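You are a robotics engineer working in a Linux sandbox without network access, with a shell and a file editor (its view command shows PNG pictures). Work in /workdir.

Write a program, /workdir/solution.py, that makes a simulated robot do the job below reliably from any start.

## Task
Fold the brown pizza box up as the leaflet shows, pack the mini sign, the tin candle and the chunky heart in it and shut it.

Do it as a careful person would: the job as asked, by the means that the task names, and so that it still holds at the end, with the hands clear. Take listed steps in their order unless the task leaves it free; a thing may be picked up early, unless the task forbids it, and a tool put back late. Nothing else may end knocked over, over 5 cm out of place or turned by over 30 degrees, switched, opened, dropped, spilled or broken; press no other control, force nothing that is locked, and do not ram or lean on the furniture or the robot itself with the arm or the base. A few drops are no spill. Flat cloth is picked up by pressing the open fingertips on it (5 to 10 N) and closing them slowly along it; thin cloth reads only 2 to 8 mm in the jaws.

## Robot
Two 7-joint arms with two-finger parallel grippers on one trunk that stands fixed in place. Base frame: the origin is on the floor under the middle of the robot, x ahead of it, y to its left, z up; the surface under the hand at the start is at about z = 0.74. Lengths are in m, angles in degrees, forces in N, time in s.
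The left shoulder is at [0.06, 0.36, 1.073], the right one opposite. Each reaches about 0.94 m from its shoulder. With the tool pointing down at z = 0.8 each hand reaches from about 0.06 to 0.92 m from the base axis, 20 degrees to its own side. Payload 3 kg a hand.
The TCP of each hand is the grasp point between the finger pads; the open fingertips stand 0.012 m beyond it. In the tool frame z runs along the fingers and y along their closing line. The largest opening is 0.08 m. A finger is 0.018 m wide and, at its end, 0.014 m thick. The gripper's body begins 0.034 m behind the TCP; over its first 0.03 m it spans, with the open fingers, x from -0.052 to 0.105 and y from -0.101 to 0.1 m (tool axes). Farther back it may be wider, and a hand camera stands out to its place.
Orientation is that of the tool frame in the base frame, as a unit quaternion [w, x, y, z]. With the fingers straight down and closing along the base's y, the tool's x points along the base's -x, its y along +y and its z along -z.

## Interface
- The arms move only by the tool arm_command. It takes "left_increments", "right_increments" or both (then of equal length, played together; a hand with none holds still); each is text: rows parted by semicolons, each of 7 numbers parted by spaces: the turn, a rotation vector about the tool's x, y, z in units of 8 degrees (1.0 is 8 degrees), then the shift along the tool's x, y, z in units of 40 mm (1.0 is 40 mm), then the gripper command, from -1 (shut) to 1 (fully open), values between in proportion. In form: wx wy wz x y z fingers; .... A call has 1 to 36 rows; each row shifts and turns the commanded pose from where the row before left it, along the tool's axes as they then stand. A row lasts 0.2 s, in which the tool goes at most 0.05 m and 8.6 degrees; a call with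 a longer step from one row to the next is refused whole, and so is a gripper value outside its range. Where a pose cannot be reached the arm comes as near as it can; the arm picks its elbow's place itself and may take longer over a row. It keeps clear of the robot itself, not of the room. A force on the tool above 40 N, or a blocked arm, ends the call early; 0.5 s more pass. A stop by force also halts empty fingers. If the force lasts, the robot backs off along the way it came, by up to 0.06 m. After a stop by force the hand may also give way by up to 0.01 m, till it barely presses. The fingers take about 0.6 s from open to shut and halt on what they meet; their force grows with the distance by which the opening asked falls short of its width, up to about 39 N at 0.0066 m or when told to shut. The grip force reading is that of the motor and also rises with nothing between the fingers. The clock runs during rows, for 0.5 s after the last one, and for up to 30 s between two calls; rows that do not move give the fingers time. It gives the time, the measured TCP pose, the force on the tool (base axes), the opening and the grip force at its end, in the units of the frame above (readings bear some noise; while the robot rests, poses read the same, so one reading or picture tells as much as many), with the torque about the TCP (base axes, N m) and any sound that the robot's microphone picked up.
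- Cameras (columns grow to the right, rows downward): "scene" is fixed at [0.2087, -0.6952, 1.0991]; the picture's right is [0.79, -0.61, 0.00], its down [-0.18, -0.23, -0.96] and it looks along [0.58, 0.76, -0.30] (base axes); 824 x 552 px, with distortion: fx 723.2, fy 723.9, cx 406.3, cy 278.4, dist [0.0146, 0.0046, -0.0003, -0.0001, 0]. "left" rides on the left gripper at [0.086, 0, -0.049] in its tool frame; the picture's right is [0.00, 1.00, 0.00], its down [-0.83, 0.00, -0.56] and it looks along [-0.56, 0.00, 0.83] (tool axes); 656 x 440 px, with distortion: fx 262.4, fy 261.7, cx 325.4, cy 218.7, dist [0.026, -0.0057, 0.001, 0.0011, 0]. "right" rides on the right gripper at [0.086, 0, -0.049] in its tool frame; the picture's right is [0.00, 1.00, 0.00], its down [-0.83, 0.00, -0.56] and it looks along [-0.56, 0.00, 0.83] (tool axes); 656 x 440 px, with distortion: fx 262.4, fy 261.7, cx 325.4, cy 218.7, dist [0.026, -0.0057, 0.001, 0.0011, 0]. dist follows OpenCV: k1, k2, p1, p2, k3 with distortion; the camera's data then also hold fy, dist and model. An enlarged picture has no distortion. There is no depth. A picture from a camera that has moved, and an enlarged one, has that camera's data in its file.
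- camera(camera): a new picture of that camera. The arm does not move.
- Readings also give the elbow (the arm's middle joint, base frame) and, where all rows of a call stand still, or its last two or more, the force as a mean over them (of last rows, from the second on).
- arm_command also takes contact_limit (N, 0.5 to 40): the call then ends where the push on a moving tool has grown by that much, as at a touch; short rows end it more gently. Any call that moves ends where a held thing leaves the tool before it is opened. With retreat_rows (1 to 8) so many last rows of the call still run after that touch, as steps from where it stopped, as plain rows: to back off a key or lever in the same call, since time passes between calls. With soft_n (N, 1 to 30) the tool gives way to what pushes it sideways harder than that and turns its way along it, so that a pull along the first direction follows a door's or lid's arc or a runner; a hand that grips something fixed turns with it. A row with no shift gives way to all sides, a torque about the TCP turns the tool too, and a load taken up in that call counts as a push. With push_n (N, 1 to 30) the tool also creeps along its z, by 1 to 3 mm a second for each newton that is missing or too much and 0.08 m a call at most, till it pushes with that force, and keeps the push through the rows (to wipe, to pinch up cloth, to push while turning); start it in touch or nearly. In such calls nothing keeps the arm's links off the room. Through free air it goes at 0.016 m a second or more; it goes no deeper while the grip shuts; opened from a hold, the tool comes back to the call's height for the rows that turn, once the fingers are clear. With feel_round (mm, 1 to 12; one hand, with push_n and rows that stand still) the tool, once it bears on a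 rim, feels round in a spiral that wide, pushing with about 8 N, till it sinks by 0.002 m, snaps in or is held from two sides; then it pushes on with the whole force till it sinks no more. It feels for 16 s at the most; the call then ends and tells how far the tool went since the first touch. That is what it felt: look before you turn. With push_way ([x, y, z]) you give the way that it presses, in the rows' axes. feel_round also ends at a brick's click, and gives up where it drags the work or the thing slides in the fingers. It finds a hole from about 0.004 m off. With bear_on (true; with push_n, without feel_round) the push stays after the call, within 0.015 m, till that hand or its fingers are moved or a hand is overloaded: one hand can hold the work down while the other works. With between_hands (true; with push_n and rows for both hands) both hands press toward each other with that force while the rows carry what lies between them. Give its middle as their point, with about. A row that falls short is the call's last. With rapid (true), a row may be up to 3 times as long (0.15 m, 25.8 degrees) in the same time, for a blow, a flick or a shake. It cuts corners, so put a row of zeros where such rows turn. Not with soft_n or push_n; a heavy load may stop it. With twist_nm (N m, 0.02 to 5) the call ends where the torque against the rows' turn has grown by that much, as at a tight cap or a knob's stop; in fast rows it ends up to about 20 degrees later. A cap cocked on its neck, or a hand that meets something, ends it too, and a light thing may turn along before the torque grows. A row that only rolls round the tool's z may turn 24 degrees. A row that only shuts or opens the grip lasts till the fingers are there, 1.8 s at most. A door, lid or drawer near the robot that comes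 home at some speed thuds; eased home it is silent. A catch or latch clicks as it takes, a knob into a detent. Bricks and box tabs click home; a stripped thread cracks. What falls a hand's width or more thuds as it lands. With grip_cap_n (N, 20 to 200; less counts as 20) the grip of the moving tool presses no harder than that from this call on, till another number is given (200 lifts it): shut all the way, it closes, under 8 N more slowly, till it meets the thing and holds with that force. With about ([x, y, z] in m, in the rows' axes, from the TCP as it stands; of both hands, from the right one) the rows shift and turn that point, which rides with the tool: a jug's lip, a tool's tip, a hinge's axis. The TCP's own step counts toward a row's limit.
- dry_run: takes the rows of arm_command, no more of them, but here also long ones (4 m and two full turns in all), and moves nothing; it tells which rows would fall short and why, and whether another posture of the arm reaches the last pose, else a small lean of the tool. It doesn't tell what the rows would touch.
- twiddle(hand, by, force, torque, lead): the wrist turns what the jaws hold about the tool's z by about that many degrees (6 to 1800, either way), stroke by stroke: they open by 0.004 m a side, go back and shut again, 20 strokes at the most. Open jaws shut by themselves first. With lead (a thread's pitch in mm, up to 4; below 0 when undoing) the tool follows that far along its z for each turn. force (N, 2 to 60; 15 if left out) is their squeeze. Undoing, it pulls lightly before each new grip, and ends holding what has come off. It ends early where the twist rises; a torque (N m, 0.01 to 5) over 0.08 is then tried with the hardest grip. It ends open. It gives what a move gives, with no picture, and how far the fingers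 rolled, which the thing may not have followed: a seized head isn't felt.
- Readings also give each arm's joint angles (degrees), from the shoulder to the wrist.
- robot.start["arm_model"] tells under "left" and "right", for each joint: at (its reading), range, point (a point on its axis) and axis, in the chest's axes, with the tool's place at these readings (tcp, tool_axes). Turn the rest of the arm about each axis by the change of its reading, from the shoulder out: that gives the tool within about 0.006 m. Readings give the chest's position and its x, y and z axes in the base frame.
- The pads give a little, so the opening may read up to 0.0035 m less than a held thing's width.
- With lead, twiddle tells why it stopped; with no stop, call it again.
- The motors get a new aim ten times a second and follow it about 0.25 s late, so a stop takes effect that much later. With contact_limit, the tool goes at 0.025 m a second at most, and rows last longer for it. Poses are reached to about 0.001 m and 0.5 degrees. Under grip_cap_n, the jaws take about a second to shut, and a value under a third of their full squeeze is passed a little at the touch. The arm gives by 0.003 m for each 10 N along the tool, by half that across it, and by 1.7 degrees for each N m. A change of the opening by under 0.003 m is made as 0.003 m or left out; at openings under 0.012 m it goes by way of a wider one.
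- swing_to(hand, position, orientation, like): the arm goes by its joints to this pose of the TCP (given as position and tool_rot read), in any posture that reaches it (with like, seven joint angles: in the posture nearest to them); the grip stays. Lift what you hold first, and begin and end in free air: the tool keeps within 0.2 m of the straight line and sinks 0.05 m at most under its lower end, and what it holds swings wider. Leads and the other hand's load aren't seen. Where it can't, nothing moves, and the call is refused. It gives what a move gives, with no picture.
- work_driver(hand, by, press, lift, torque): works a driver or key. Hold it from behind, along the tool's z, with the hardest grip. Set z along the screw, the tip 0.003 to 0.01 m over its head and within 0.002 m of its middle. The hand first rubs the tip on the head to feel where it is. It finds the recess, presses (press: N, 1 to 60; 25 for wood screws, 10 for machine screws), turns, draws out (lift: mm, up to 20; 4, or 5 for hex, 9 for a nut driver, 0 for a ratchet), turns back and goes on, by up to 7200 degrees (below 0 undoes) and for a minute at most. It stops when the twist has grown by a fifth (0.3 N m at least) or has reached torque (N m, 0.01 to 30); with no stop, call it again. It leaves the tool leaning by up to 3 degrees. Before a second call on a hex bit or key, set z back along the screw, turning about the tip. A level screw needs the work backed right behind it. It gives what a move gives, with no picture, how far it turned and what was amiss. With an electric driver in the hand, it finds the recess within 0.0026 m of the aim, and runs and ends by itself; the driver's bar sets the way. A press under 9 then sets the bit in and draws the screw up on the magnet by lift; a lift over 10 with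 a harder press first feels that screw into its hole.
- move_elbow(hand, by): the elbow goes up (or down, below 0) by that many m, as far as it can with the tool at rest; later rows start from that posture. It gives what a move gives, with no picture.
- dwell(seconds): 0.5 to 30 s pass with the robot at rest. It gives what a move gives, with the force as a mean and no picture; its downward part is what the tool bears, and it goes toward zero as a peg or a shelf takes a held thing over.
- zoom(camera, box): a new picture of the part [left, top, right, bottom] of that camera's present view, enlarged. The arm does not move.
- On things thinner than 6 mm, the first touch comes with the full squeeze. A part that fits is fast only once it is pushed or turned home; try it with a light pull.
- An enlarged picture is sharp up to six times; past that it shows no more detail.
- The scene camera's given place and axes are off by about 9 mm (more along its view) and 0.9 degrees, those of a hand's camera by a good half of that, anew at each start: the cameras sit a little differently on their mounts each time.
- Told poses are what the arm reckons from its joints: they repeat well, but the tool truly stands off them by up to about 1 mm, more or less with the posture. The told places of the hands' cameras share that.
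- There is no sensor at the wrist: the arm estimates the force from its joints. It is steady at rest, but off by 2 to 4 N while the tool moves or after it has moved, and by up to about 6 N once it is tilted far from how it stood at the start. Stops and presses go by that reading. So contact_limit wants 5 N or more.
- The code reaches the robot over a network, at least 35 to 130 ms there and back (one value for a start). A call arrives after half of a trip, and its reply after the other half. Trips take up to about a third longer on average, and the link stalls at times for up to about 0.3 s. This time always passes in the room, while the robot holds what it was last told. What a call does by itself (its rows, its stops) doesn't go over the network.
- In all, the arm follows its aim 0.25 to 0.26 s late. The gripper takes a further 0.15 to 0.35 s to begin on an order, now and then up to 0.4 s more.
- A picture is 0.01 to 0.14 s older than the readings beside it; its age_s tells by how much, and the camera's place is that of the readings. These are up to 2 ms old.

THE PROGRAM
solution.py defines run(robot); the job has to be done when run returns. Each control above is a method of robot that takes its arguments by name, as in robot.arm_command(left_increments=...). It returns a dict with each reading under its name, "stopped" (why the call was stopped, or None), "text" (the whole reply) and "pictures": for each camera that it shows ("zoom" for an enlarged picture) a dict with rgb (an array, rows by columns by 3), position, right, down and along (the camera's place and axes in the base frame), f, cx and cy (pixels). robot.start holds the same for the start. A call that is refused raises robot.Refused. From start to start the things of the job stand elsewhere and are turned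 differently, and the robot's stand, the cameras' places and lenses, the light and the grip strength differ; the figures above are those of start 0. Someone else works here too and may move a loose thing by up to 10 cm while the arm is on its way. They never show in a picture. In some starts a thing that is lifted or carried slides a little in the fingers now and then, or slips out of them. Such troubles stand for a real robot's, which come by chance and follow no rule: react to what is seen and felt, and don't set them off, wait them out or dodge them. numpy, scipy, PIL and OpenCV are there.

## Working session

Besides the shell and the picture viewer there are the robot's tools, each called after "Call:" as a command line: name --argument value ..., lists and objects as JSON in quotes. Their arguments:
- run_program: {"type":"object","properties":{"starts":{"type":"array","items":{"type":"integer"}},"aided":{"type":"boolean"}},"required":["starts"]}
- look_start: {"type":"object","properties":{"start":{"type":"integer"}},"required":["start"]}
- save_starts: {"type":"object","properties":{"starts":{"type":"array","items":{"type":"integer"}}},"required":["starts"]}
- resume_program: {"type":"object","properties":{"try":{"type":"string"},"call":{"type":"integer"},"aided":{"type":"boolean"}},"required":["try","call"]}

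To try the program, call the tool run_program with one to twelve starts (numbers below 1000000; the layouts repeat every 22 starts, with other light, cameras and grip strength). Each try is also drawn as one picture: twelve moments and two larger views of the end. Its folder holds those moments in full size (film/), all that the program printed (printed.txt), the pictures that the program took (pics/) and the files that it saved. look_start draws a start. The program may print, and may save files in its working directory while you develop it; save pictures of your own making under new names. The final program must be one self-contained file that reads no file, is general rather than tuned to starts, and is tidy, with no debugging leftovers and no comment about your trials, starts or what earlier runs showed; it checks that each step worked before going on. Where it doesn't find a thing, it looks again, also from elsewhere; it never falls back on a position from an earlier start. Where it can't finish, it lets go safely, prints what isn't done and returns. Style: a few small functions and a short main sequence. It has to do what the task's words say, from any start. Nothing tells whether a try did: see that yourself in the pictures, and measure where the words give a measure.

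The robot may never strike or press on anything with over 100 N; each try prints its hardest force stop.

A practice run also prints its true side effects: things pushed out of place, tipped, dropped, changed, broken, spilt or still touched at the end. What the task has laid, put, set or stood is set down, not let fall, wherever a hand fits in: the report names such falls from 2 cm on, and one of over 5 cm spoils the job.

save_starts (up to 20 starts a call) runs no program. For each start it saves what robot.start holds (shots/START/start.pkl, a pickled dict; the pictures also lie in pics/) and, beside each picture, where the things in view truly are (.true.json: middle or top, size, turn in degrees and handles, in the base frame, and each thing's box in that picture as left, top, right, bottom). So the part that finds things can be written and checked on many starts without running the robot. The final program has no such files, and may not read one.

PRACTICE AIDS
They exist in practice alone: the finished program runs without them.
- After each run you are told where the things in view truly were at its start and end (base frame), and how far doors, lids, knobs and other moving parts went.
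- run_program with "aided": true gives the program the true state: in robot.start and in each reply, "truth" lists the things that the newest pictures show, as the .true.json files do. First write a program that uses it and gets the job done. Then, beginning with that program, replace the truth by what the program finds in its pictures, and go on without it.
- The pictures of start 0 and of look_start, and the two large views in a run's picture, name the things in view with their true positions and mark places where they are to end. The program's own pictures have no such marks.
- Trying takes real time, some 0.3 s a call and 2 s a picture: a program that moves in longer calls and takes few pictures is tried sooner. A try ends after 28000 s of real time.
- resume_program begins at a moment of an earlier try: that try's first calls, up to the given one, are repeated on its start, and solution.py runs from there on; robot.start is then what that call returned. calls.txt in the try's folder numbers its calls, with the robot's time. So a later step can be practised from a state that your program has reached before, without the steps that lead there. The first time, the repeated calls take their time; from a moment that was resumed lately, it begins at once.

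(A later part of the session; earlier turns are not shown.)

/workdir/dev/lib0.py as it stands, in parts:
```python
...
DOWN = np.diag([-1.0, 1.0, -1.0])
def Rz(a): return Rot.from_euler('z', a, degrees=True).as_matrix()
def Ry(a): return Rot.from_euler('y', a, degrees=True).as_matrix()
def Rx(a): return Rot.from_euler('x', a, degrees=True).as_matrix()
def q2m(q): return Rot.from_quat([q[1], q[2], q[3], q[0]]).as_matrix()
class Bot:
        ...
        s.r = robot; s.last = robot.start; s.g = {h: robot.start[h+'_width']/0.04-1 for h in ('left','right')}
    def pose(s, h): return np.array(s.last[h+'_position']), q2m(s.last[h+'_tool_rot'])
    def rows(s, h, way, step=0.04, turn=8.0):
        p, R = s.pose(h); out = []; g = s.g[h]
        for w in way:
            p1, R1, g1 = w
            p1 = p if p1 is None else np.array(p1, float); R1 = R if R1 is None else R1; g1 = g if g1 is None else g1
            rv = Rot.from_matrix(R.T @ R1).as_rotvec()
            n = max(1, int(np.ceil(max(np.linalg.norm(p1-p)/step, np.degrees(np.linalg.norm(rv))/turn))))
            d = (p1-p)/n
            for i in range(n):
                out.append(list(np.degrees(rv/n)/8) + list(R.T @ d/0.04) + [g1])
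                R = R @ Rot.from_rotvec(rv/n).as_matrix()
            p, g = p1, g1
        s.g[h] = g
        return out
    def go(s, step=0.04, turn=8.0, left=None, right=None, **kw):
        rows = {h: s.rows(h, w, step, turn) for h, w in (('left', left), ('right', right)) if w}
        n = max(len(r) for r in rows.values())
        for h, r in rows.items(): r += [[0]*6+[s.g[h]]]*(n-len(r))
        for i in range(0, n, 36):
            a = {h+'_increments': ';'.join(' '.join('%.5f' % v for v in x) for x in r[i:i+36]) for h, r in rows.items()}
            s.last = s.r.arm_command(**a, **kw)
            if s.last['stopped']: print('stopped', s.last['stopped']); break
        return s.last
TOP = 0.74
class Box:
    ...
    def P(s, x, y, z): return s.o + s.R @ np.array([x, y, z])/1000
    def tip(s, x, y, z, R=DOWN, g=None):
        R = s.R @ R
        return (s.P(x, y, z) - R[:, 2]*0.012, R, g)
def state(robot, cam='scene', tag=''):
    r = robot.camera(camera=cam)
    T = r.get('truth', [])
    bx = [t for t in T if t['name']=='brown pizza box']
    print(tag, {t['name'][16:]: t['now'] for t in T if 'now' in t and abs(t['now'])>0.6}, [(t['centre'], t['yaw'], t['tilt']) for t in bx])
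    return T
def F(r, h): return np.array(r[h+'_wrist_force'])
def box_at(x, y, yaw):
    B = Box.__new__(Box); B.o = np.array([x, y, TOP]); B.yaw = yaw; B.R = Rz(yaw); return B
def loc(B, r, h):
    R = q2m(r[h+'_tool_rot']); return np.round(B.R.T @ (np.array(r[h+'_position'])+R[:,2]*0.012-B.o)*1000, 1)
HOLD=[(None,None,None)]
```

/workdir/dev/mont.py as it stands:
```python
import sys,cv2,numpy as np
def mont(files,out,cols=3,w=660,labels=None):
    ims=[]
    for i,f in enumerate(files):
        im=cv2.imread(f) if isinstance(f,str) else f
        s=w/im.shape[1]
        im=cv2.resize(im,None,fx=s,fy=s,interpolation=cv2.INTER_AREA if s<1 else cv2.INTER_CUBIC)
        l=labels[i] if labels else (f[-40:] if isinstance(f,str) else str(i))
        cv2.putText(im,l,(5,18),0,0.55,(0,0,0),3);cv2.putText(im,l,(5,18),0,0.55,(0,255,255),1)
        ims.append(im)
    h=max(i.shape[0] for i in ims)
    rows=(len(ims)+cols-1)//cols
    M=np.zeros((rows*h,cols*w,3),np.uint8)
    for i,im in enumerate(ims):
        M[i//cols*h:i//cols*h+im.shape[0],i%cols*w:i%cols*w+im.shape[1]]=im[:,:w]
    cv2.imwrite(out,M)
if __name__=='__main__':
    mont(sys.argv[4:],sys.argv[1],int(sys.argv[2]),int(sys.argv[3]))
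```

Call:
run_program --starts '[19]'

```text
start 19: the program ran to its end; ended at 9 s after 9 calls; force stops 0; side effects: none; picture: runs/009_start19/film.png
truly, at the start (base frame, m): brown pizza box middle [0.608, 0.016, 0.741], turned -173.0 degrees; mini sign middle [0.538, -0.375, 0.751], turned -118.0 degrees; brown pizza box inside top [0.608, 0.014, 0.743], turned -173.0 degrees; tin candle middle [0.875, -0.31, 0.756], turned -101.0 degrees; chunky heart middle [0.712, 0.261, 0.75], turned -158.0 degrees; brown pizza box wall top middle [0.591, 0.158, 0.741], turned to -0.0 degrees (shut 90.0, open 0.0); brown pizza box inner wall middle [0.588, 0.185, 0.741], turned to 0.0 degrees (shut 90.0, open 0.0); brown pizza box front wall middle [0.594, 0.131, 0.741], turned to -0.0 degrees (shut 90.0, open 0.0); brown pizza box right front ear middle [0.484, 0.12, 0.741], turned to -0.0 degrees (shut 90.0, open 0.0); brown pizza box left front ear middle [0.704, 0.146, 0.741], turned to -0.0 degrees (shut 90.0, open 0.0); brown pizza box right lid wing middle [0.535, -0.224, 0.741], turned to 0.0 degrees (shut 90.0, open 0.0); brown pizza box right side middle [0.498, 0.003, 0.741], turned to 0.0 degrees (shut 90.0, open 0.0); brown pizza box right back ear middle [0.512, -0.111, 0.741], turned to 0.0 degrees (shut 90.0, open 0.0); brown pizza box left side middle [0.718, 0.029, 0.741], turned to 0.0 degrees (shut 90.0, open 0.0); brown pizza box lid middle [0.635, -0.209, 0.741], turned to 0.0 degrees (shut 90.0, open 0.0); brown pizza box back wall middle [0.622, -0.099, 0.741], turned to -0.0 degrees (shut 90.0, open 0.0)
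truly, at the end (base frame, m): brown pizza box middle [0.608, 0.016, 0.741], turned -173.0 degrees; mini sign middle [0.538, -0.375, 0.751], turned -118.0 degrees; brown pizza box inside top [0.608, 0.014, 0.743], turned -173.0 degrees; tin candle middle [0.875, -0.31, 0.756], turned -101.0 degrees; chunky heart middle [0.712, 0.261, 0.75], turned -158.0 degrees; brown pizza box right side middle [0.498, 0.003, 0.741], turned to 0.0 degrees (shut 90.0, open 0.0); brown pizza box right back ear middle [0.512, -0.111, 0.741], turned to 0.0 degrees (shut 90.0, open 0.0); brown pizza box back wall middle [0.622, -0.099, 0.741], turned to -0.0 degrees (shut 90.0, open 0.0); brown pizza box right front ear middle [0.484, 0.12, 0.741], turned to -0.0 degrees (shut 90.0, open 0.0); brown pizza box front wall middle [0.594, 0.131, 0.741], turned to -0.0 degrees (shut 90.0, open 0.0); brown pizza box wall top middle [0.591, 0.158, 0.741], turned to -0.0 degrees (shut 90.0, open 0.0); brown pizza box inner wall middle [0.588, 0.185, 0.741], turned to 0.0 degrees (shut 90.0, open 0.0); brown pizza box right lid wing middle [0.535, -0.224, 0.741], turned to 0.0 degrees (shut 90.0, open 0.0); brown pizza box lid middle [0.635, -0.209, 0.741], turned to 0.0 degrees (shut 90.0, open 0.0); brown pizza box left side middle [0.718, 0.029, 0.741], turned to 0.0 degrees (shut 90.0, open 0.0); brown pizza box left back ear middle [0.731, -0.085, 0.741], turned to 0.0 degrees (shut 90.0, open 0.0)
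truly, parts that move: brown pizza box wall top turns from 90 (shut) to 0 (open) degrees: -0 at the start, -0 to -0 on the way, -0 at the end; brown pizza box inner wall turns from 90 (shut) to 0 (open) degrees: 0 at the start, 0 to 0 on the way, 0 at the end; brown pizza box front wall turns from 90 (shut) to 0 (open) degrees: -0 at the start, -0 to -0 on the way, -0 at the end; brown pizza box right front ear turns from 90 (shut) to 0 (open) degrees: -0 at the start, -0 to -0 on the way, -0 at the end; brown pizza box left front ear turns from 90 (shut) to 0 (open) degrees: -0 at the start, -0 to -0 on the way, -0 at the end; brown pizza box right lid wing turns from 90 (shut) to 0 (open) degrees: 0 at the start, 0 to 0 on the way, 0 at the end; brown pizza box right side turns from 90 (shut) to 0 (open) degrees: 0 at the start, 0 to 0 on the way, 0 at the end; brown pizza box right back ear turns from 90 (shut) to 0 (open) degrees: 0 at the start, 0 to 0 on the way, 0 at the end
324.87909973510517 375.52977896068086 0.1999764986192127 [0.5004, 0.0598, 0.9793] [0.001, 0.708, -0.706, 0.0] 0.0402
325.8997561822313 353.22921791795795 0.23745959656328902 [0.4995, 0.0998, 0.9803] [0.002, 0.003, 1.0, 0.0] 0.0402
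383.101619997405 213.3046901697537 0.7057583509955798 [0.4995, 0.0998, 0.9803] [0.002, 0.003, 1.0, 0.0] 0.0402
```

```bash
cd /workdir; P=runs/009_start19/pics; python3 dev/mont.py dev/m1.jpg 2 824 $P/*zoom.png
```

```text
(no output)
```

View /workdir/dev/m1.jpg

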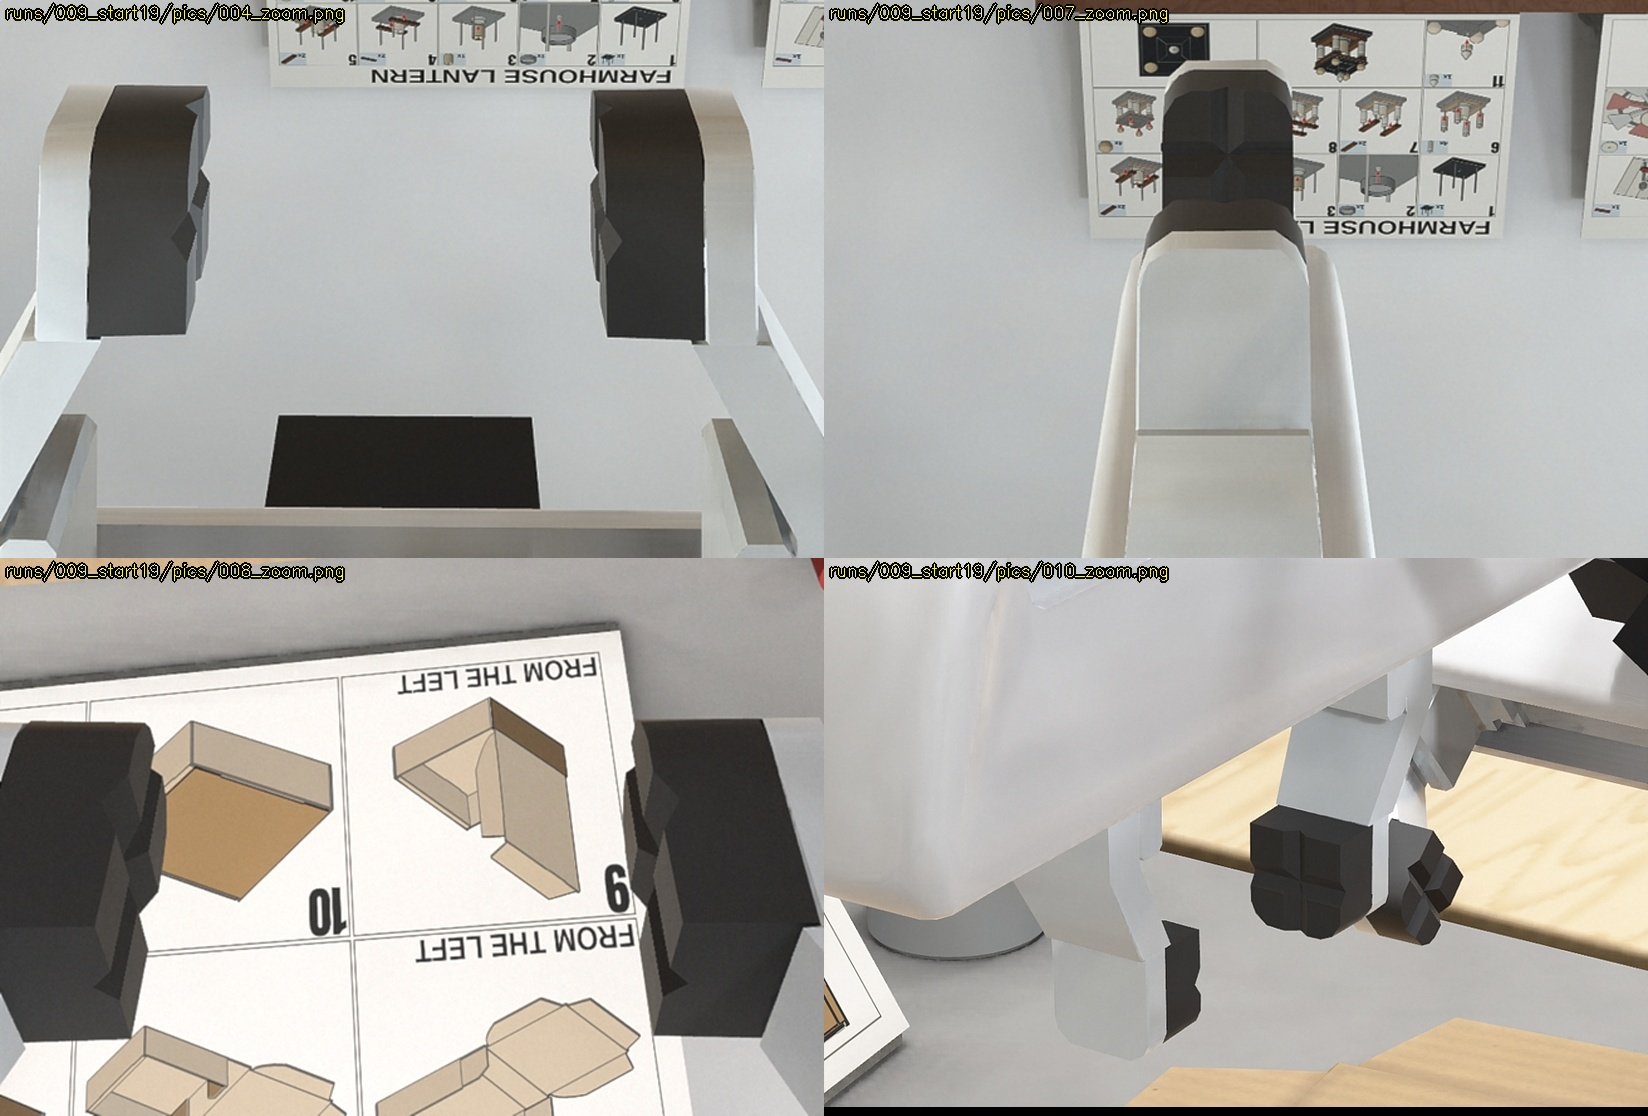

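```bash
cd /workdir; cat dev/lib0.py > solution.py; cat >> solution.py <<'E'
def run(robot):
    b = Bot(robot); B = box_at(0.609,0.016,6.81); b.g={'left':-1,'right':0.5}
    r = b.go(right=HOLD*4, push_n=20, bear_on=True, push_way=list(q2m(b.last['right_tool_rot']).T@[0,0,-1]))
    r = b.go(left=[B.tip(-138,20,-0.5)]+HOLD*2,step=0.003)
    print(loc(B,r,'left'), F(r,'left'), F(r,'right'))
    for seg in ([(-137.5,3),(-137,6),(-136,10),(-134,15),(-131,20)],[(-124,25),(-118,27)],[(-110,28)]):
        r = b.go(left=[B.tip(x,20,z) for x,z in seg]+HOLD*2,step=0.005)
        print(seg[-1], loc(B,r,'left'), F(r,'left'))
        T=state(robot)
        if max(t.get('now',0) for t in T)<1: return
    r = b.go(left=[B.tip(-150,20,25)]+HOLD*2,step=0.01); state(robot,tag='released')
    for x in (-98,-85):
        r = b.go(left=[B.tip(-150,20,15),B.tip(-125,20,20),B.tip(x,20,32)]+HOLD*2,step=0.01); print(loc(B,r,'left'), F(r,'left')); state(robot)
        r = b.go(left=[B.tip(-150,20,25)]+HOLD*2,step=0.01); state(robot,tag='released')
    robot.dwell(seconds=10);state(robot,tag='10 s')
    robot.zoom(camera='scene',box=[330,250,650,460])
E
```

```text
(no output)
```

Call:
resume_program --try "006_start19" --call 3 --aided true

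```text
start 19: the program ran to its end; ended at 12 s after 4 calls; force stops 0; side effects: shipper is still touched; picture: runs/010_start19/film.png
truly, at the start (base frame, m): brown pizza box middle [0.608, 0.016, 0.741], turned -173.0 degrees; mini sign middle [0.538, -0.375, 0.751], turned -118.0 degrees; brown pizza box inside top [0.608, 0.014, 0.743], turned -173.0 degrees; tin candle middle [0.875, -0.31, 0.756], turned -101.0 degrees; chunky heart middle [0.712, 0.261, 0.75], turned -158.0 degrees; brown pizza box wall top middle [0.591, 0.158, 0.741], turned to -0.0 degrees (shut 90.0, open 0.0); brown pizza box inner wall middle [0.588, 0.185, 0.741], turned to 0.0 degrees (shut 90.0, open 0.0); brown pizza box front wall middle [0.594, 0.131, 0.741], turned to -0.0 degrees (shut 90.0, open 0.0); brown pizza box right front ear middle [0.484, 0.12, 0.741], turned to -0.0 degrees (shut 90.0, open 0.0); brown pizza box left front ear middle [0.704, 0.146, 0.741], turned to -0.0 degrees (shut 90.0, open 0.0); brown pizza box right lid wing middle [0.535, -0.224, 0.741], turned to 0.0 degrees (shut 90.0, open 0.0); brown pizza box right side middle [0.498, 0.003, 0.741], turned to 0.0 degrees (shut 90.0, open 0.0); brown pizza box right back ear middle [0.512, -0.111, 0.741], turned to 0.0 degrees (shut 90.0, open 0.0); brown pizza box left side middle [0.718, 0.029, 0.741], turned to 0.0 degrees (shut 90.0, open 0.0); brown pizza box lid middle [0.635, -0.209, 0.741], turned to 0.0 degrees (shut 90.0, open 0.0); brown pizza box back wall middle [0.622, -0.099, 0.741], turned to -0.0 degrees (shut 90.0, open 0.0)
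truly, at the end (base frame, m): brown pizza box middle [0.616, 0.017, 0.741], turned -175.0 degrees; brown pizza box inside top [0.616, 0.015, 0.743], turned -175.0 degrees; tin candle middle [0.875, -0.31, 0.756], turned -101.0 degrees; chunky heart middle [0.712, 0.261, 0.75], turned -158.0 degrees; brown pizza box right side middle [0.506, 0.006, 0.742], turned to 0.3 degrees (shut 90.0, open 0.0); brown pizza box back wall middle [0.627, -0.099, 0.741], turned to 0.1 degrees (shut 90.0, open 0.0); brown pizza box left side middle [0.726, 0.027, 0.742], turned to 0.1 degrees (shut 90.0, open 0.0); brown pizza box left back ear middle [0.737, -0.088, 0.742], turned to 0.1 degrees (shut 90.0, open 0.0); brown pizza box right front ear middle [0.495, 0.123, 0.742], turned to 0.0 degrees (shut 90.0, open 0.0); brown pizza box right back ear middle [0.517, -0.109, 0.742], turned to 0.1 degrees (shut 90.0, open 0.0); brown pizza box front wall middle [0.605, 0.132, 0.742], turned to 0.0 degrees (shut 90.0, open 0.0); brown pizza box lid middle [0.638, -0.209, 0.742], turned to -0.1 degrees (shut 90.0, open 0.0); brown pizza box wall top middle [0.603, 0.159, 0.742], turned to 0.0 degrees (shut 90.0, open 0.0); brown pizza box left lid wing middle [0.738, -0.202, 0.742], turned to 0.0 degrees (shut 90.0, open 0.0); brown pizza box left front ear middle [0.715, 0.144, 0.742], turned to -0.0 degrees (shut 90.0, open 0.0); brown pizza box inner wall middle [0.6, 0.186, 0.742], turned to 0.0 degrees (shut 90.0, open 0.0)
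truly, parts that move: brown pizza box wall top turns from 90 (shut) to 0 (open) degrees: -0 at the start, -0 to -0 on the way, 0 at the end; brown pizza box inner wall turns from 90 (shut) to 0 (open) degrees: 0 at the start, 0 to 0 on the way, 0 at the end; brown pizza box front wall turns from 90 (shut) to 0 (open) degrees: -0 at the start, -0 to -0 on the way, 0 at the end; brown pizza box right front ear turns from 90 (shut) to 0 (open) degrees: -0 at the start, -0 to -0 on the way, 0 at the end; brown pizza box left front ear turns from 90 (shut) to 0 (open) degrees: -0 at the start, -0 to -0 on the way, -0 at the end; brown pizza box right lid wing turns from 90 (shut) to 0 (open) degrees: 0 at the start, 0 to 0 on the way, 0 at the end; brown pizza box right side turns from 90 (shut) to 0 (open) degrees: 0 at the start, 0 to 0.3 on the way, 0.3 at the end; brown pizza box right back ear turns from 90 (shut) to 0 (open) degrees: 0 at the start, 0 to 0.1 on the way, 0.1 at the end
[-141.1   20.1    0.3] [-6.3  1.   5.9] [-4.1 -2.1 20.4]
(-131, 20) [-127.5   20.1   18.9] [1.6 0.3 0.9]
 {} [([0.616, 0.017, 0.741], -175.0, 0)]
```

```bash
cd /workdir; cat >> dev/lib0.py <<'E'
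def pad(B, x, y, z, R, w, s):
    """pose with the pad's end edge of finger s (+1: tool +y) at the box point"""
    R = B.R @ R
    return (B.P(x, y, z) - R @ np.array([0, s*w/2000, 0.012]), R, w/40-1)
def padloc(B, r, h, s):
    R = q2m(r[h+'_tool_rot']); return np.round(B.R.T @ (np.array(r[h+'_position'])+R@np.array([0,s*r[h+'_width']/2,0.012])-B.o)*1000, 1)
E
cat dev/lib0.py > solution.py; cat >> solution.py <<'E'
def run(robot):
    b = Bot(robot); B = box_at(0.609,0.016,6.81); b.g={'left':-1,'right':0.5}
    R0=Rz(-90)@DOWN   # tool y -> +X ; outer finger s=-1
    def L(x,z,lean,w=80,y=45): return pad(B,x,y,z,Ry(-lean)@R0,w,-1)
    r = b.go(left=[B.tip(-150,20,30), L(-142,30,3), L(-142,6,3)]+HOLD*2)
    r = b.go(left=[L(-140,-1.0,3)]+HOLD*2,step=0.003)
    print(padloc(B,r,'left',-1), F(r,'left'), F(r,'right'))
    r = b.go(left=[L(-131,0,3)]+HOLD*2,step=0.003)
    print(padloc(B,r,'left',-1), F(r,'left'), F(r,'right'))
    for seg in ([(-131,3,3),(-130.5,6,5),(-130,9,9),(-128,12,14),(-125,15,20)],[(-120,17,25),(-115,20,25)],[(-105,24,20)]):
        r = b.go(left=[L(*s) for s in seg]+HOLD*2,step=0.02)
        print(seg[-1], padloc(B,r,'left',-1), F(r,'left'))
        T=state(robot)
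        if max(t.get('now',0) for t in T)<1: return
    r = b.go(left=[L(-140,20,20)]+HOLD*2,step=0.01); state(robot,tag='released')
    for x in (-88,-72):
        r = b.go(left=[L(-140,8,15),L(-110,20,10),L(x,33,3)]+HOLD*2,step=0.01); print(padloc(B,r,'left',-1), F(r,'left')); state(robot)
        r = b.go(left=[L(-130,25,3)]+HOLD*2,step=0.01); state(robot,tag='released')
    robot.dwell(seconds=10);state(robot,tag='10 s')
    robot.zoom(camera='scene',box=[330,250,650,460])
E
```

```text
(no output)
```

Call:
resume_program --try "006_start19" --call 3 --aided true

```text
start 19: the program ran to its end; ended at 15 s after 5 calls; force stops 1, the hardest at 40 N; side effects: shipper is still touched; picture: runs/011_start19/film.png
truly, at the start (base frame, m): brown pizza box middle [0.608, 0.016, 0.741], turned -173.0 degrees; mini sign middle [0.538, -0.375, 0.751], turned -118.0 degrees; brown pizza box inside top [0.608, 0.014, 0.743], turned -173.0 degrees; tin candle middle [0.875, -0.31, 0.756], turned -101.0 degrees; chunky heart middle [0.712, 0.261, 0.75], turned -158.0 degrees; brown pizza box wall top middle [0.591, 0.158, 0.741], turned to -0.0 degrees (shut 90.0, open 0.0); brown pizza box inner wall middle [0.588, 0.185, 0.741], turned to 0.0 degrees (shut 90.0, open 0.0); brown pizza box front wall middle [0.594, 0.131, 0.741], turned to -0.0 degrees (shut 90.0, open 0.0); brown pizza box right front ear middle [0.484, 0.12, 0.741], turned to -0.0 degrees (shut 90.0, open 0.0); brown pizza box left front ear middle [0.704, 0.146, 0.741], turned to -0.0 degrees (shut 90.0, open 0.0); brown pizza box right lid wing middle [0.535, -0.224, 0.741], turned to 0.0 degrees (shut 90.0, open 0.0); brown pizza box right side middle [0.498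, 0.003, 0.741], turned to 0.0 degrees (shut 90.0, open 0.0); brown pizza box right back ear middle [0.512, -0.111, 0.741], turned to 0.0 degrees (shut 90.0, open 0.0); brown pizza box left side middle [0.718, 0.029, 0.741], turned to 0.0 degrees (shut 90.0, open 0.0); brown pizza box lid middle [0.635, -0.209, 0.741], turned to 0.0 degrees (shut 90.0, open 0.0); brown pizza box back wall middle [0.622, -0.099, 0.741], turned to -0.0 degrees (shut 90.0, open 0.0)
truly, at the end (base frame, m): brown pizza box middle [0.612, 0.017, 0.741], turned -174.0 degrees; mini sign middle [0.538, -0.375, 0.751], turned -118.0 degrees; brown pizza box inside top [0.612, 0.015, 0.743], turned -174.0 degrees; tin candle middle [0.875, -0.31, 0.756], turned -101.0 degrees; chunky heart middle [0.712, 0.261, 0.75], turned -158.0 degrees; brown pizza box right side middle [0.502, 0.006, 0.742], turned to 0.0 degrees (shut 90.0, open 0.0); brown pizza box back wall middle [0.624, -0.098, 0.741], turned to 0.0 degrees (shut 90.0, open 0.0); brown pizza box right front ear middle [0.49, 0.122, 0.742], turned to 0.0 degrees (shut 90.0, open 0.0); brown pizza box left side middle [0.722, 0.029, 0.742], turned to 0.0 degrees (shut 90.0, open 0.0); brown pizza box left back ear middle [0.734, -0.086, 0.742], turned to 0.0 degrees (shut 90.0, open 0.0); brown pizza box front wall middle [0.6, 0.132, 0.742], turned to 0.0 degrees (shut 90.0, open 0.0); brown pizza box wall top middle [0.597, 0.159, 0.742], turned to -0.0 degrees (shut 90.0, open 0.0); brown pizza box right back ear middle [0.514, -0.109, 0.742], turned to 0.1 degrees (shut 90.0, open 0.0); brown pizza box inner wall middle [0.594, 0.186, 0.742], turned to -0.0 degrees (shut 90.0, open 0.0); brown pizza box lid middle [0.635,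 -0.208, 0.741], turned to -0.0 degrees (shut 90.0, open 0.0); brown pizza box left lid wing middle [0.736, -0.201, 0.741], turned to 0.0 degrees (shut 90.0, open 0.0)
truly, parts that move: brown pizza box wall top turns from 90 (shut) to 0 (open) degrees: -0 at the start, -0 to -0 on the way, -0 at the end; brown pizza box inner wall turns from 90 (shut) to 0 (open) degrees: 0 at the start, 0 to 0 on the way, -0 at the end; brown pizza box front wall turns from 90 (shut) to 0 (open) degrees: -0 at the start, -0 to -0 on the way, 0 at the end; brown pizza box right front ear turns from 90 (shut) to 0 (open) degrees: -0 at the start, -0 to -0 on the way, 0 at the end; brown pizza box left front ear turns from 90 (shut) to 0 (open) degrees: -0 at the start, -0 to -0 on the way, -0 at the end; brown pizza box right lid wing turns from 90 (shut) to 0 (open) degrees: 0 at the start, 0 to 0 on the way, 0 at the end; brown pizza box right side turns from 90 (shut) to 0 (open) degrees: 0 at the start, 0 to 0 on the way, 0 at the end; brown pizza box right back ear turns from 90 (shut) to 0 (open) degrees: 0 at the start, 0 to 0.1 on the way, 0.1 at the end
[-139.8   44.9    0.7] [ 0.  -0.1  5.5] [-4.5 -1.9 11.7]
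stopped stopped in row 4 (left hand): the force on the tool passed its limit at 40 N (the readings are from after the stop); the commanded pose is now the measured one
[-135.1   45.2    1. ] [ 2.  -0.1  0.7] [-1.5 -0.5  1. ]
(-125, 15, 20) [-124.9   44.6   15.4] [ 0.8 -0.8  1. ]
 {} [([0.612, 0.017, 0.741], -174.0, 0)]
```

View /workdir/runs/011_start19/film.png

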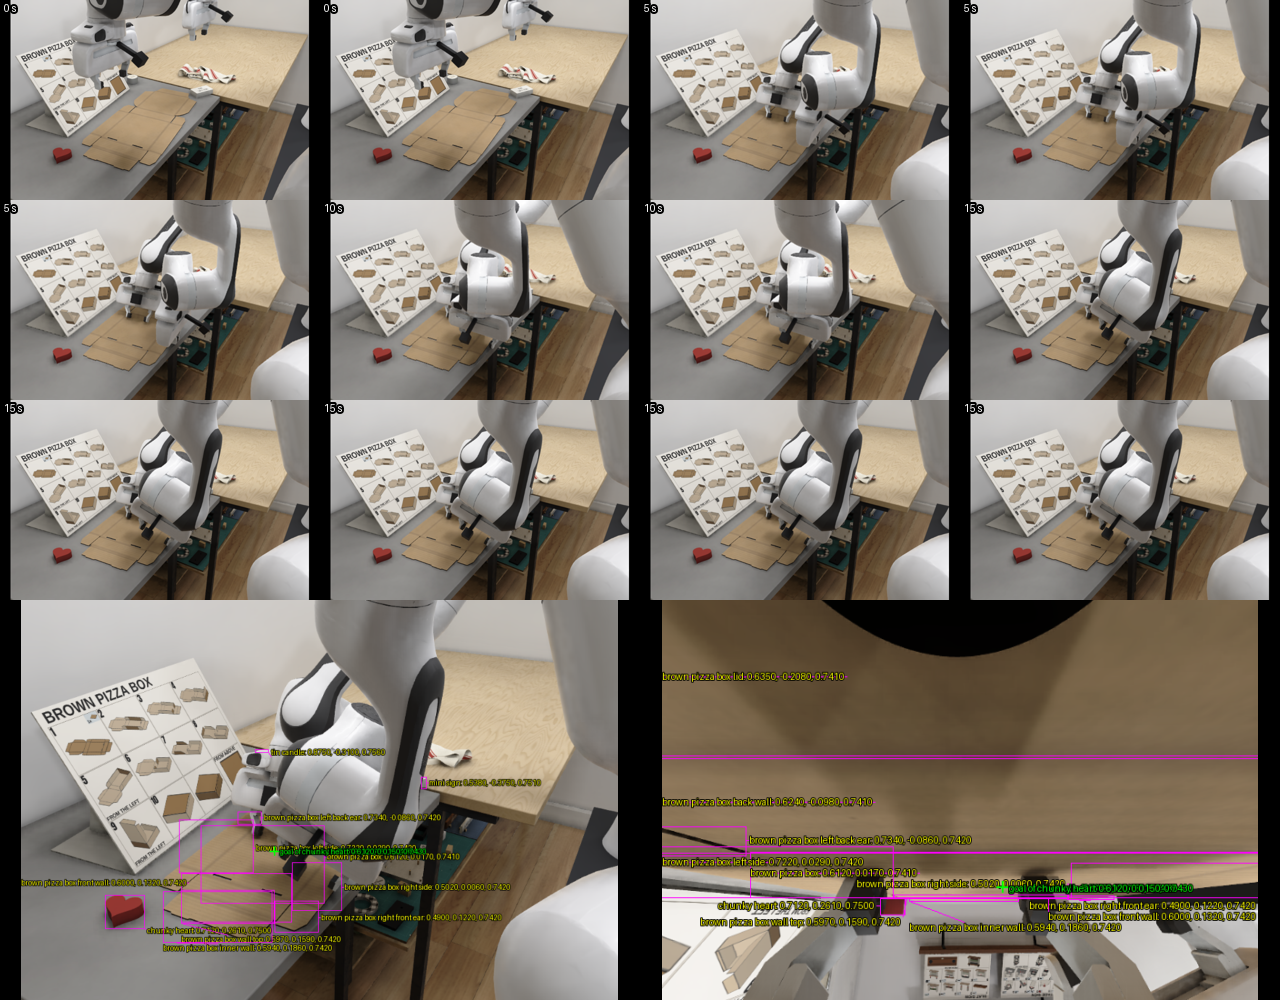

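```bash
cd /workdir; cat dev/lib0.py > solution.py; cat >> solution.py <<'E'
def run(robot):
    b = Bot(robot); B = Box(robot.start['truth'])
    R0=Rz(-90)@DOWN   # tool y -> +X ; outer finger s=-1
    def L(x,z,lean,w=80,y=55): return pad(B,x,y,z,Rx(-8)@Ry(-lean)@R0,w,-1) if 0 else pad(B,x,y,z,Ry(-lean)@R0,w,-1)
    RH = Rx(15)@Rz(90)@DOWN
    r = b.go(right=[B.tip(20,-55,100,RH,1),B.tip(20,-55,10,RH,1)], left=[L(-142,100,3),L(-142,8,3)])
    r = b.go(right=HOLD*4, push_n=15, bear_on=True, push_way=list((B.R@RH).T@[0,0,-1]))
    print(loc(B,r,'right'),F(r,'right'))
    r = b.go(left=[L(-140,-0.3,3)]+HOLD*2,step=0.003)
    print(padloc(B,r,'left',-1), F(r,'left'), F(r,'right'))
    for x in (-137,-135,-134,-133,-132):
        r = b.go(left=[L(x,0,3)]+HOLD*2,step=0.003)
        print(x,padloc(B,r,'left',-1), F(r,'left'), F(r,'right'))
        if F(r,'left')[0]<-6: break
    for seg in ([(x,3,3),(x+.5,6,5),(x+1,9,9),(x+3,12,14),(x+6,15,20)],[(-120,17,25),(-115,20,25)],[(-105,24,20)]):
        r = b.go(left=[L(*s) for s in seg]+HOLD*2,step=0.02)
        print(seg[-1], padloc(B,r,'left',-1), F(r,'left'))
        T=state(robot,'right')
        if max(t.get('now',0) for t in T)<1: return
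    r = b.go(left=[L(-140,20,20)]+HOLD*2,step=0.01); state(robot,'right',tag='released')
    for x in (-88,-72):
        r = b.go(left=[L(-140,8,15),L(-110,20,10),L(x,33,3)]+HOLD*2,step=0.01); print(padloc(B,r,'left',-1), F(r,'left')); state(robot,'right')
        r = b.go(left=[L(-130,25,3)]+HOLD*2,step=0.01); state(robot,'right',tag='released')
    robot.dwell(seconds=10);state(robot,'right',tag='10 s')
E
```

```text
(no output)
```

Call:
run_program --starts '[19]' --aided true

```text
start 19: the program ran to its end; ended at 15 s after 10 calls; force stops 0; side effects: shipper is still touched; picture: runs/012_start19/film.png
truly, at the start (base frame, m): brown pizza box middle [0.608, 0.016, 0.741], turned -173.0 degrees; mini sign middle [0.538, -0.375, 0.751], turned -118.0 degrees; brown pizza box inside top [0.608, 0.014, 0.743], turned -173.0 degrees; tin candle middle [0.875, -0.31, 0.756], turned -101.0 degrees; chunky heart middle [0.712, 0.261, 0.75], turned -158.0 degrees; brown pizza box wall top middle [0.591, 0.158, 0.741], turned to -0.0 degrees (shut 90.0, open 0.0); brown pizza box inner wall middle [0.588, 0.185, 0.741], turned to 0.0 degrees (shut 90.0, open 0.0); brown pizza box front wall middle [0.594, 0.131, 0.741], turned to -0.0 degrees (shut 90.0, open 0.0); brown pizza box right front ear middle [0.484, 0.12, 0.741], turned to -0.0 degrees (shut 90.0, open 0.0); brown pizza box left front ear middle [0.704, 0.146, 0.741], turned to -0.0 degrees (shut 90.0, open 0.0); brown pizza box right lid wing middle [0.535, -0.224, 0.741], turned to 0.0 degrees (shut 90.0, open 0.0); brown pizza box right side middle [0.498, 0.003, 0.741], turned to 0.0 degrees (shut 90.0, open 0.0); brown pizza box right back ear middle [0.512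, -0.111, 0.741], turned to 0.0 degrees (shut 90.0, open 0.0); brown pizza box left side middle [0.718, 0.029, 0.741], turned to 0.0 degrees (shut 90.0, open 0.0); brown pizza box lid middle [0.635, -0.209, 0.741], turned to 0.0 degrees (shut 90.0, open 0.0); brown pizza box back wall middle [0.622, -0.099, 0.741], turned to -0.0 degrees (shut 90.0, open 0.0)
truly, at the end (base frame, m): brown pizza box middle [0.616, 0.016, 0.741], turned -175.0 degrees; mini sign middle [0.538, -0.375, 0.751], turned -118.0 degrees; brown pizza box inside top [0.616, 0.014, 0.743], turned -175.0 degrees; tin candle middle [0.875, -0.31, 0.756], turned -101.0 degrees; chunky heart middle [0.712, 0.261, 0.75], turned -158.0 degrees; brown pizza box back wall middle [0.625, -0.1, 0.741], turned to 0.1 degrees (shut 90.0, open 0.0); brown pizza box right side middle [0.505, 0.007, 0.742], turned to 0.5 degrees (shut 90.0, open 0.0); brown pizza box right front ear middle [0.496, 0.124, 0.742], turned to -0.0 degrees (shut 90.0, open 0.0); brown pizza box left side middle [0.726, 0.025, 0.742], turned to 0.1 degrees (shut 90.0, open 0.0); brown pizza box left back ear middle [0.735, -0.09, 0.742], turned to 0.1 degrees (shut 90.0, open 0.0); brown pizza box front wall middle [0.606, 0.131, 0.742], turned to 0.0 degrees (shut 90.0, open 0.0); brown pizza box wall top middle [0.604, 0.159, 0.742], turned to 0.0 degrees (shut 90.0, open 0.0); brown pizza box right back ear middle [0.515, -0.108, 0.742], turned to 0.1 degrees (shut 90.0, open 0.0); brown pizza box inner wall middle [0.602, 0.185, 0.742], turned to 0.0 degrees (shut 90.0, open 0.0); brown pizza box lid middle [0.634, -0.21, 0.742], turned to -0.1 degrees (shut 90.0, open 0.0); brown pizza box left lid wing middle [0.734, -0.205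, 0.742], turned to 0.0 degrees (shut 90.0, open 0.0)
truly, parts that move: brown pizza box wall top turns from 90 (shut) to 0 (open) degrees: -0 at the start, -0 to -0 on the way, 0 at the end; brown pizza box inner wall turns from 90 (shut) to 0 (open) degrees: 0 at the start, 0 to 0 on the way, 0 at the end; brown pizza box front wall turns from 90 (shut) to 0 (open) degrees: -0 at the start, -0 to -0 on the way, 0 at the end; brown pizza box right front ear turns from 90 (shut) to 0 (open) degrees: -0 at the start, -0 to -0 on the way, -0 at the end; brown pizza box left front ear turns from 90 (shut) to 0 (open) degrees: -0 at the start, -0 to -0 on the way, -0 at the end; brown pizza box right lid wing turns from 90 (shut) to 0 (open) degrees: 0 at the start, 0 to 0 on the way, 0 at the end; brown pizza box right side turns from 90 (shut) to 0 (open) degrees: 0 at the start, 0 to 0.5 on the way, 0.5 at the end; brown pizza box right back ear turns from 90 (shut) to 0 (open) degrees: 0 at the start, 0 to 0.1 on the way, 0.1 at the end
[ 20.6 -55.1   5.9] [-5.6 -2.7 15.8]
[-140.1   55.     0.6] [ 2.9 -1.4  3. ] [-5.5 -2.4 15.4]
-137 [-138.5   55.     0.7] [-1.6 -0.3  5.3] [-4.7 -2.4 15.1]
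-135 [-136.3   54.8    0.7] [-4.2  0.4  8.9] [-4.5 -2.5 14.9]
-134 [-134.1   55.     0.9] [-4.7  0.9 10.8] [-4.4 -1.9 14.7]
-133 [-133.9   55.     1. ] [-6.  -0.3 10.7] [-4.3 -2.  14.7]
-132 [-133.4   55.1    0.8] [-10.1   0.4  14.7] [-3.7 -1.9 14.3]
(-126, 15, 20) [-120.7   55.3   10.3] [ 0.6 -0.4  1.6]
 {} [([0.616, 0.016, 0.741], -175.0, 0)]
```

```bash
cd /workdir; python3 - <<'E'
s=open('dev/lib0.py').read()
s=s.replace("""    def pose(s, h): return""","""        s.cmd = {h: s.pose(h) for h in ('left','right')}
    def sync(s, h): s.cmd[h] = s.pose(h)
    def pose(s, h): return""")
s=s.replace("p, R = s.pose(h); out = []","p, R = s.cmd[h]; out = []")
s=s.replace("        s.g[h] = g\n","        s.g[h] = g; s.cmd[h] = (p, R)\n")
s=s.replace("""            if s.last['stopped']: print('stopped', s.last['stopped']); break
""","""            extra = s.last['text'].split('chest axes')[-1].split('\\n')[1:]
            if extra and not kw: print('   !!', extra)
            if s.last['stopped'] or 'push_n' in kw or extra:
                for h in rows: s.sync(h)
            if s.last['stopped']: break
""")
s+='''
def rebox(B, T):
    N = Box(T); B.o = N.o; B.yaw = N.yaw; B.R = N.R
def ang(T, n): return [t['now'] for t in T if t['name']=='brown pizza box '+n] or [None]
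'''
open('dev/lib0.py','w').write(s)
E
cat dev/lib0.py > solution.py; cat >> solution.py <<'E'
def run(robot):
    b = Bot(robot); B = Box(robot.start['truth'])
    R0=Rz(-90)@DOWN
    def L(x,z,lean=2,w=80,y=45): return pad(B,x,y,z,Ry(-lean)@R0,w,-1)
    RH = Rx(15)@Rz(90)@DOWN
    r = b.go(right=[B.tip(20,-55,100,RH,1),B.tip(20,-55,10,RH,1)], left=[L(-142,100),L(-142,8)])
    r = b.go(right=HOLD*4, push_n=20, bear_on=True, push_way=list((B.R@RH).T@[0,0,-1]))
    def X(x,z,lean=0,y=45): return B.tip(x-9,y,z,Ry(-lean)@DOWN,-1)
    for name,f,lean,over in (('pad',L,2.5,1.5),('pad',L,2.5,3.5),('pad',lambda x,z,l:pad(B,x,45,z,Ry(-l)@R0,80,-1),6,2.5)):
        r = b.go(left=[f(-141,30,lean),f(-141,5,lean)]+HOLD*2); 
        r = b.go(left=[f(-141,0.2,lean),f(-134.6+over,0.2,lean)]+HOLD*2,step=0.003)
        print(name,lean,over,padloc(B,r,'left',-1), F(r,'left'), F(r,'right'))
        for z in (2,4,7,11,16,22):
            x=-86.6-np.sqrt(48**2-z*z)+over
            r = b.go(left=[f(x,z,lean)]+HOLD*1,step=0.003)
            T=robot.camera(camera='right')['truth']; a=ang(T,'right side')[0]
            print('   ',z,padloc(B,r,'left',-1), F(r,'left'), a, 48*np.sin(np.radians(a or 0)))
            if z>3 and a is not None and a<0.6: break
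        r = b.go(left=[f(-141,30,lean)])
        T=state(robot,'right'); rebox(B,T); print(B.o,B.yaw)
E
```

```text
(no output)
```

Call:
run_program --starts '[19]' --aided true

```text
start 19: the program ran to its end; ended at 35 s after 42 calls; force stops 0; side effects: shipper is still touched; picture: runs/013_start19/film.png
truly, at the start (base frame, m): brown pizza box middle [0.608, 0.016, 0.741], turned -173.0 degrees; mini sign middle [0.538, -0.375, 0.751], turned -118.0 degrees; brown pizza box inside top [0.608, 0.014, 0.743], turned -173.0 degrees; tin candle middle [0.875, -0.31, 0.756], turned -101.0 degrees; chunky heart middle [0.712, 0.261, 0.75], turned -158.0 degrees; brown pizza box wall top middle [0.591, 0.158, 0.741], turned to -0.0 degrees (shut 90.0, open 0.0); brown pizza box inner wall middle [0.588, 0.185, 0.741], turned to 0.0 degrees (shut 90.0, open 0.0); brown pizza box front wall middle [0.594, 0.131, 0.741], turned to -0.0 degrees (shut 90.0, open 0.0); brown pizza box right front ear middle [0.484, 0.12, 0.741], turned to -0.0 degrees (shut 90.0, open 0.0); brown pizza box left front ear middle [0.704, 0.146, 0.741], turned to -0.0 degrees (shut 90.0, open 0.0); brown pizza box right lid wing middle [0.535, -0.224, 0.741], turned to 0.0 degrees (shut 90.0, open 0.0); brown pizza box right side middle [0.498, 0.003, 0.741], turned to 0.0 degrees (shut 90.0, open 0.0); brown pizza box right back ear middle [0.512, -0.111, 0.741], turned to 0.0 degrees (shut 90.0, open 0.0); brown pizza box left side middle [0.718, 0.029, 0.741], turned to 0.0 degrees (shut 90.0, open 0.0); brown pizza box lid middle [0.635, -0.209, 0.741], turned to 0.0 degrees (shut 90.0, open 0.0); brown pizza box back wall middle [0.622, -0.099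, 0.741], turned to -0.0 degrees (shut 90.0, open 0.0)
truly, at the end (base frame, m): brown pizza box middle [0.612, 0.017, 0.741], turned -174.0 degrees; brown pizza box inside top [0.612, 0.015, 0.743], turned -174.0 degrees; tin candle middle [0.875, -0.31, 0.756], turned -101.0 degrees; chunky heart middle [0.712, 0.261, 0.75], turned -158.0 degrees; brown pizza box back wall middle [0.624, -0.098, 0.741], turned to 0.1 degrees (shut 90.0, open 0.0); brown pizza box right side middle [0.502, 0.005, 0.742], turned to 1.4 degrees (shut 90.0, open 0.0); brown pizza box right front ear middle [0.489, 0.122, 0.742], turned to -0.0 degrees (shut 90.0, open 0.0); brown pizza box left back ear middle [0.734, -0.085, 0.742], turned to 0.1 degrees (shut 90.0, open 0.0); brown pizza box left side middle [0.722, 0.029, 0.742], turned to 0.1 degrees (shut 90.0, open 0.0); brown pizza box front wall middle [0.599, 0.132, 0.742], turned to 0.0 degrees (shut 90.0, open 0.0); brown pizza box right back ear middle [0.515, -0.11, 0.742], turned to 0.1 degrees (shut 90.0, open 0.0); brown pizza box wall top middle [0.596, 0.159, 0.742], turned to 0.0 degrees (shut 90.0, open 0.0); brown pizza box inner wall middle [0.593, 0.186, 0.742], turned to 0.0 degrees (shut 90.0, open 0.0); brown pizza box lid middle [0.637, -0.208, 0.742], turned to -0.1 degrees (shut 90.0, open 0.0); brown pizza box left lid wing middle [0.737, -0.2, 0.742], turned to 0.0 degrees (shut 90.0, open 0.0); brown pizza box left front ear middle [0.708, 0.146, 0.742], turned to -0.0 degrees (shut 90.0, open 0.0)
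truly, parts that move: brown pizza box wall top turns from 90 (shut) to 0 (open) degrees: -0 at the start, -0 to -0 on the way, 0 at the end; brown pizza box inner wall turns from 90 (shut) to 0 (open) degrees: 0 at the start, 0 to 0 on the way, 0 at the end; brown pizza box front wall turns from 90 (shut) to 0 (open) degrees: -0 at the start, -0 to -0 on the way, 0 at the end; brown pizza box right front ear turns from 90 (shut) to 0 (open) degrees: -0 at the start, -0 to -0 on the way, -0 at the end; brown pizza box left front ear turns from 90 (shut) to 0 (open) degrees: -0 at the start, -0 to -0 on the way, -0 at the end; brown pizza box right lid wing turns from 90 (shut) to 0 (open) degrees: 0 at the start, 0 to 0 on the way, 0 at the end; brown pizza box right side turns from 90 (shut) to 0 (open) degrees: 0 at the start, 0 to 3.1 on the way, 1.4 at the end; brown pizza box right back ear turns from 90 (shut) to 0 (open) degrees: 0 at the start, 0 to 0.1 on the way, 0.1 at the end
pad 2.5 1.5 [-134.4   45.1    0.9] [-0.2 -0.3  2.8] [-6.5 -3.5 20. ]
    2 [-133.4   44.5    2.1] [ 2.1 -0.9  0.2] 0.1 0.08377576156311882
    4 [-133.2   45.1    4.5] [ 2.3 -0.5 -0.4] 0.2 0.16755126793073916
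 {} [([0.609, 0.016, 0.741], -173.0, 0)]
[0.6091 0.0161 0.74  ] 6.764131188694413
pad 2.5 3.5 [-133.7   45.     1. ] [-4.4 -0.1  5.2] [-5.4 -2.6 19.3]
    2 [-132.4   45.6    1. ] [-1.8 -0.2  1.3] 0.5 0.4188737039219489
    4 [-132.2   45.4    3.2] [-1.3 -0.4  0.1] 3.1 2.595783023269214
    7 [-130.8   45.2    7.3] [ 1.3 -1.4  1.2] 1.1 0.9214772351851042
    11 [-130.5   44.9   11.2] [ 1.7 -1.8  0.7] 1.1 0.9214772351851042
    16 [-129.    44.9   16.4] [ 1.  -1.8  0.7] 1.1 0.9214772351851042
    22 [-126.1   45.1   22.5] [ 1.  -1.1  0.5] 1.1 0.9214772351851042
 {'right side': 1.1} [([0.611, 0.017, 0.741], -174.0, 0)]
[0.611 0.017 0.74 ] 6.0
pad 6 2.5 [-134.6   45.2    1.9] [-4.9  0.3  4.8] [-3.2 -3.8 19.9]
    2 [-134.2   45.4    2.1] [-4.1 -0.4  1. ] 1.1 0.9214772351851042
    4 [-133.7   45.6    2.7] [-5.   0.7  0.1] 2.0 1.6751758417200464
    7 [-131.6   44.8    7.3] [ 0.6 -0.6  0.6] 1.4 1.1727445513273513
    11 [-130.8   45.    11.6] [ 1.6 -0.3  0.9] 1.4 1.1727445513273513
    16 [-129.4   44.5   16.3] [ 0.3 -0.4  0.7] 1.4 1.1727445513273513
    22 [-126.6   45.    22.7] [ 0.2 -0.5  0.4] 1.4 1.1727445513273513
 {'right side': 1.4} [([0.612, 0.017, 0.741], -174.0, 0)]
[0.612 0.017 0.74 ] 6.0
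```

```bash
cd /workdir; cat dev/lib0.py > solution.py; cat >> solution.py <<'E'
def run(robot):
    b = Bot(robot); B = Box(robot.start['truth'])
    R0=Rz(-90)@DOWN
    def L(x,z,lean=2,w=80,y=20): return pad(B,x,y,z+2.5,Ry(-lean)@Rx(-15)@R0,w,-1)
    RH = Rx(15)@Rz(90)@DOWN
    r = b.go(right=[B.tip(35,-25,100,RH,1),B.tip(35,-25,10,RH,1)], left=[L(-142,100),L(-142,8)])
    r = b.go(right=HOLD*4, push_n=28, bear_on=True, push_way=list((B.R@RH).T@[0,0,-1]))
    for name,f,lean,over in (('pad',L,2.5,5),('pad',L,2.5,8)):
        r = b.go(left=[f(-141,30,lean),f(-141,5,lean)]+HOLD*2); 
        r = b.go(left=[f(-141,0.2,lean),f(-134.6+over,0.2,lean)]+HOLD*2,step=0.003)
        print(name,lean,over,padloc(B,r,'left',-1), F(r,'left'), F(r,'right'))
        ok=True
        for z in (3,6,10,15,22,28):
            x=-86.6-np.sqrt(48**2-z*z)+over
            r = b.go(left=[f(x,z,lean)]+HOLD*1,step=0.003)
            T=robot.camera(camera='right')['truth']; a=ang(T,'right side')[0]
            print('   ',z,padloc(B,r,'left',-1), F(r,'left'), a, round(48*np.sin(np.radians(a or 0)),1), T[0]['centre'])
            if z>6 and a is not None and a<4: ok=False; break
        if ok: return
        r = b.go(left=[f(-141,30,lean)])
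        T=state(robot,'right'); rebox(B,T); print(B.o,B.yaw)
E
```

```text
(no output)
```

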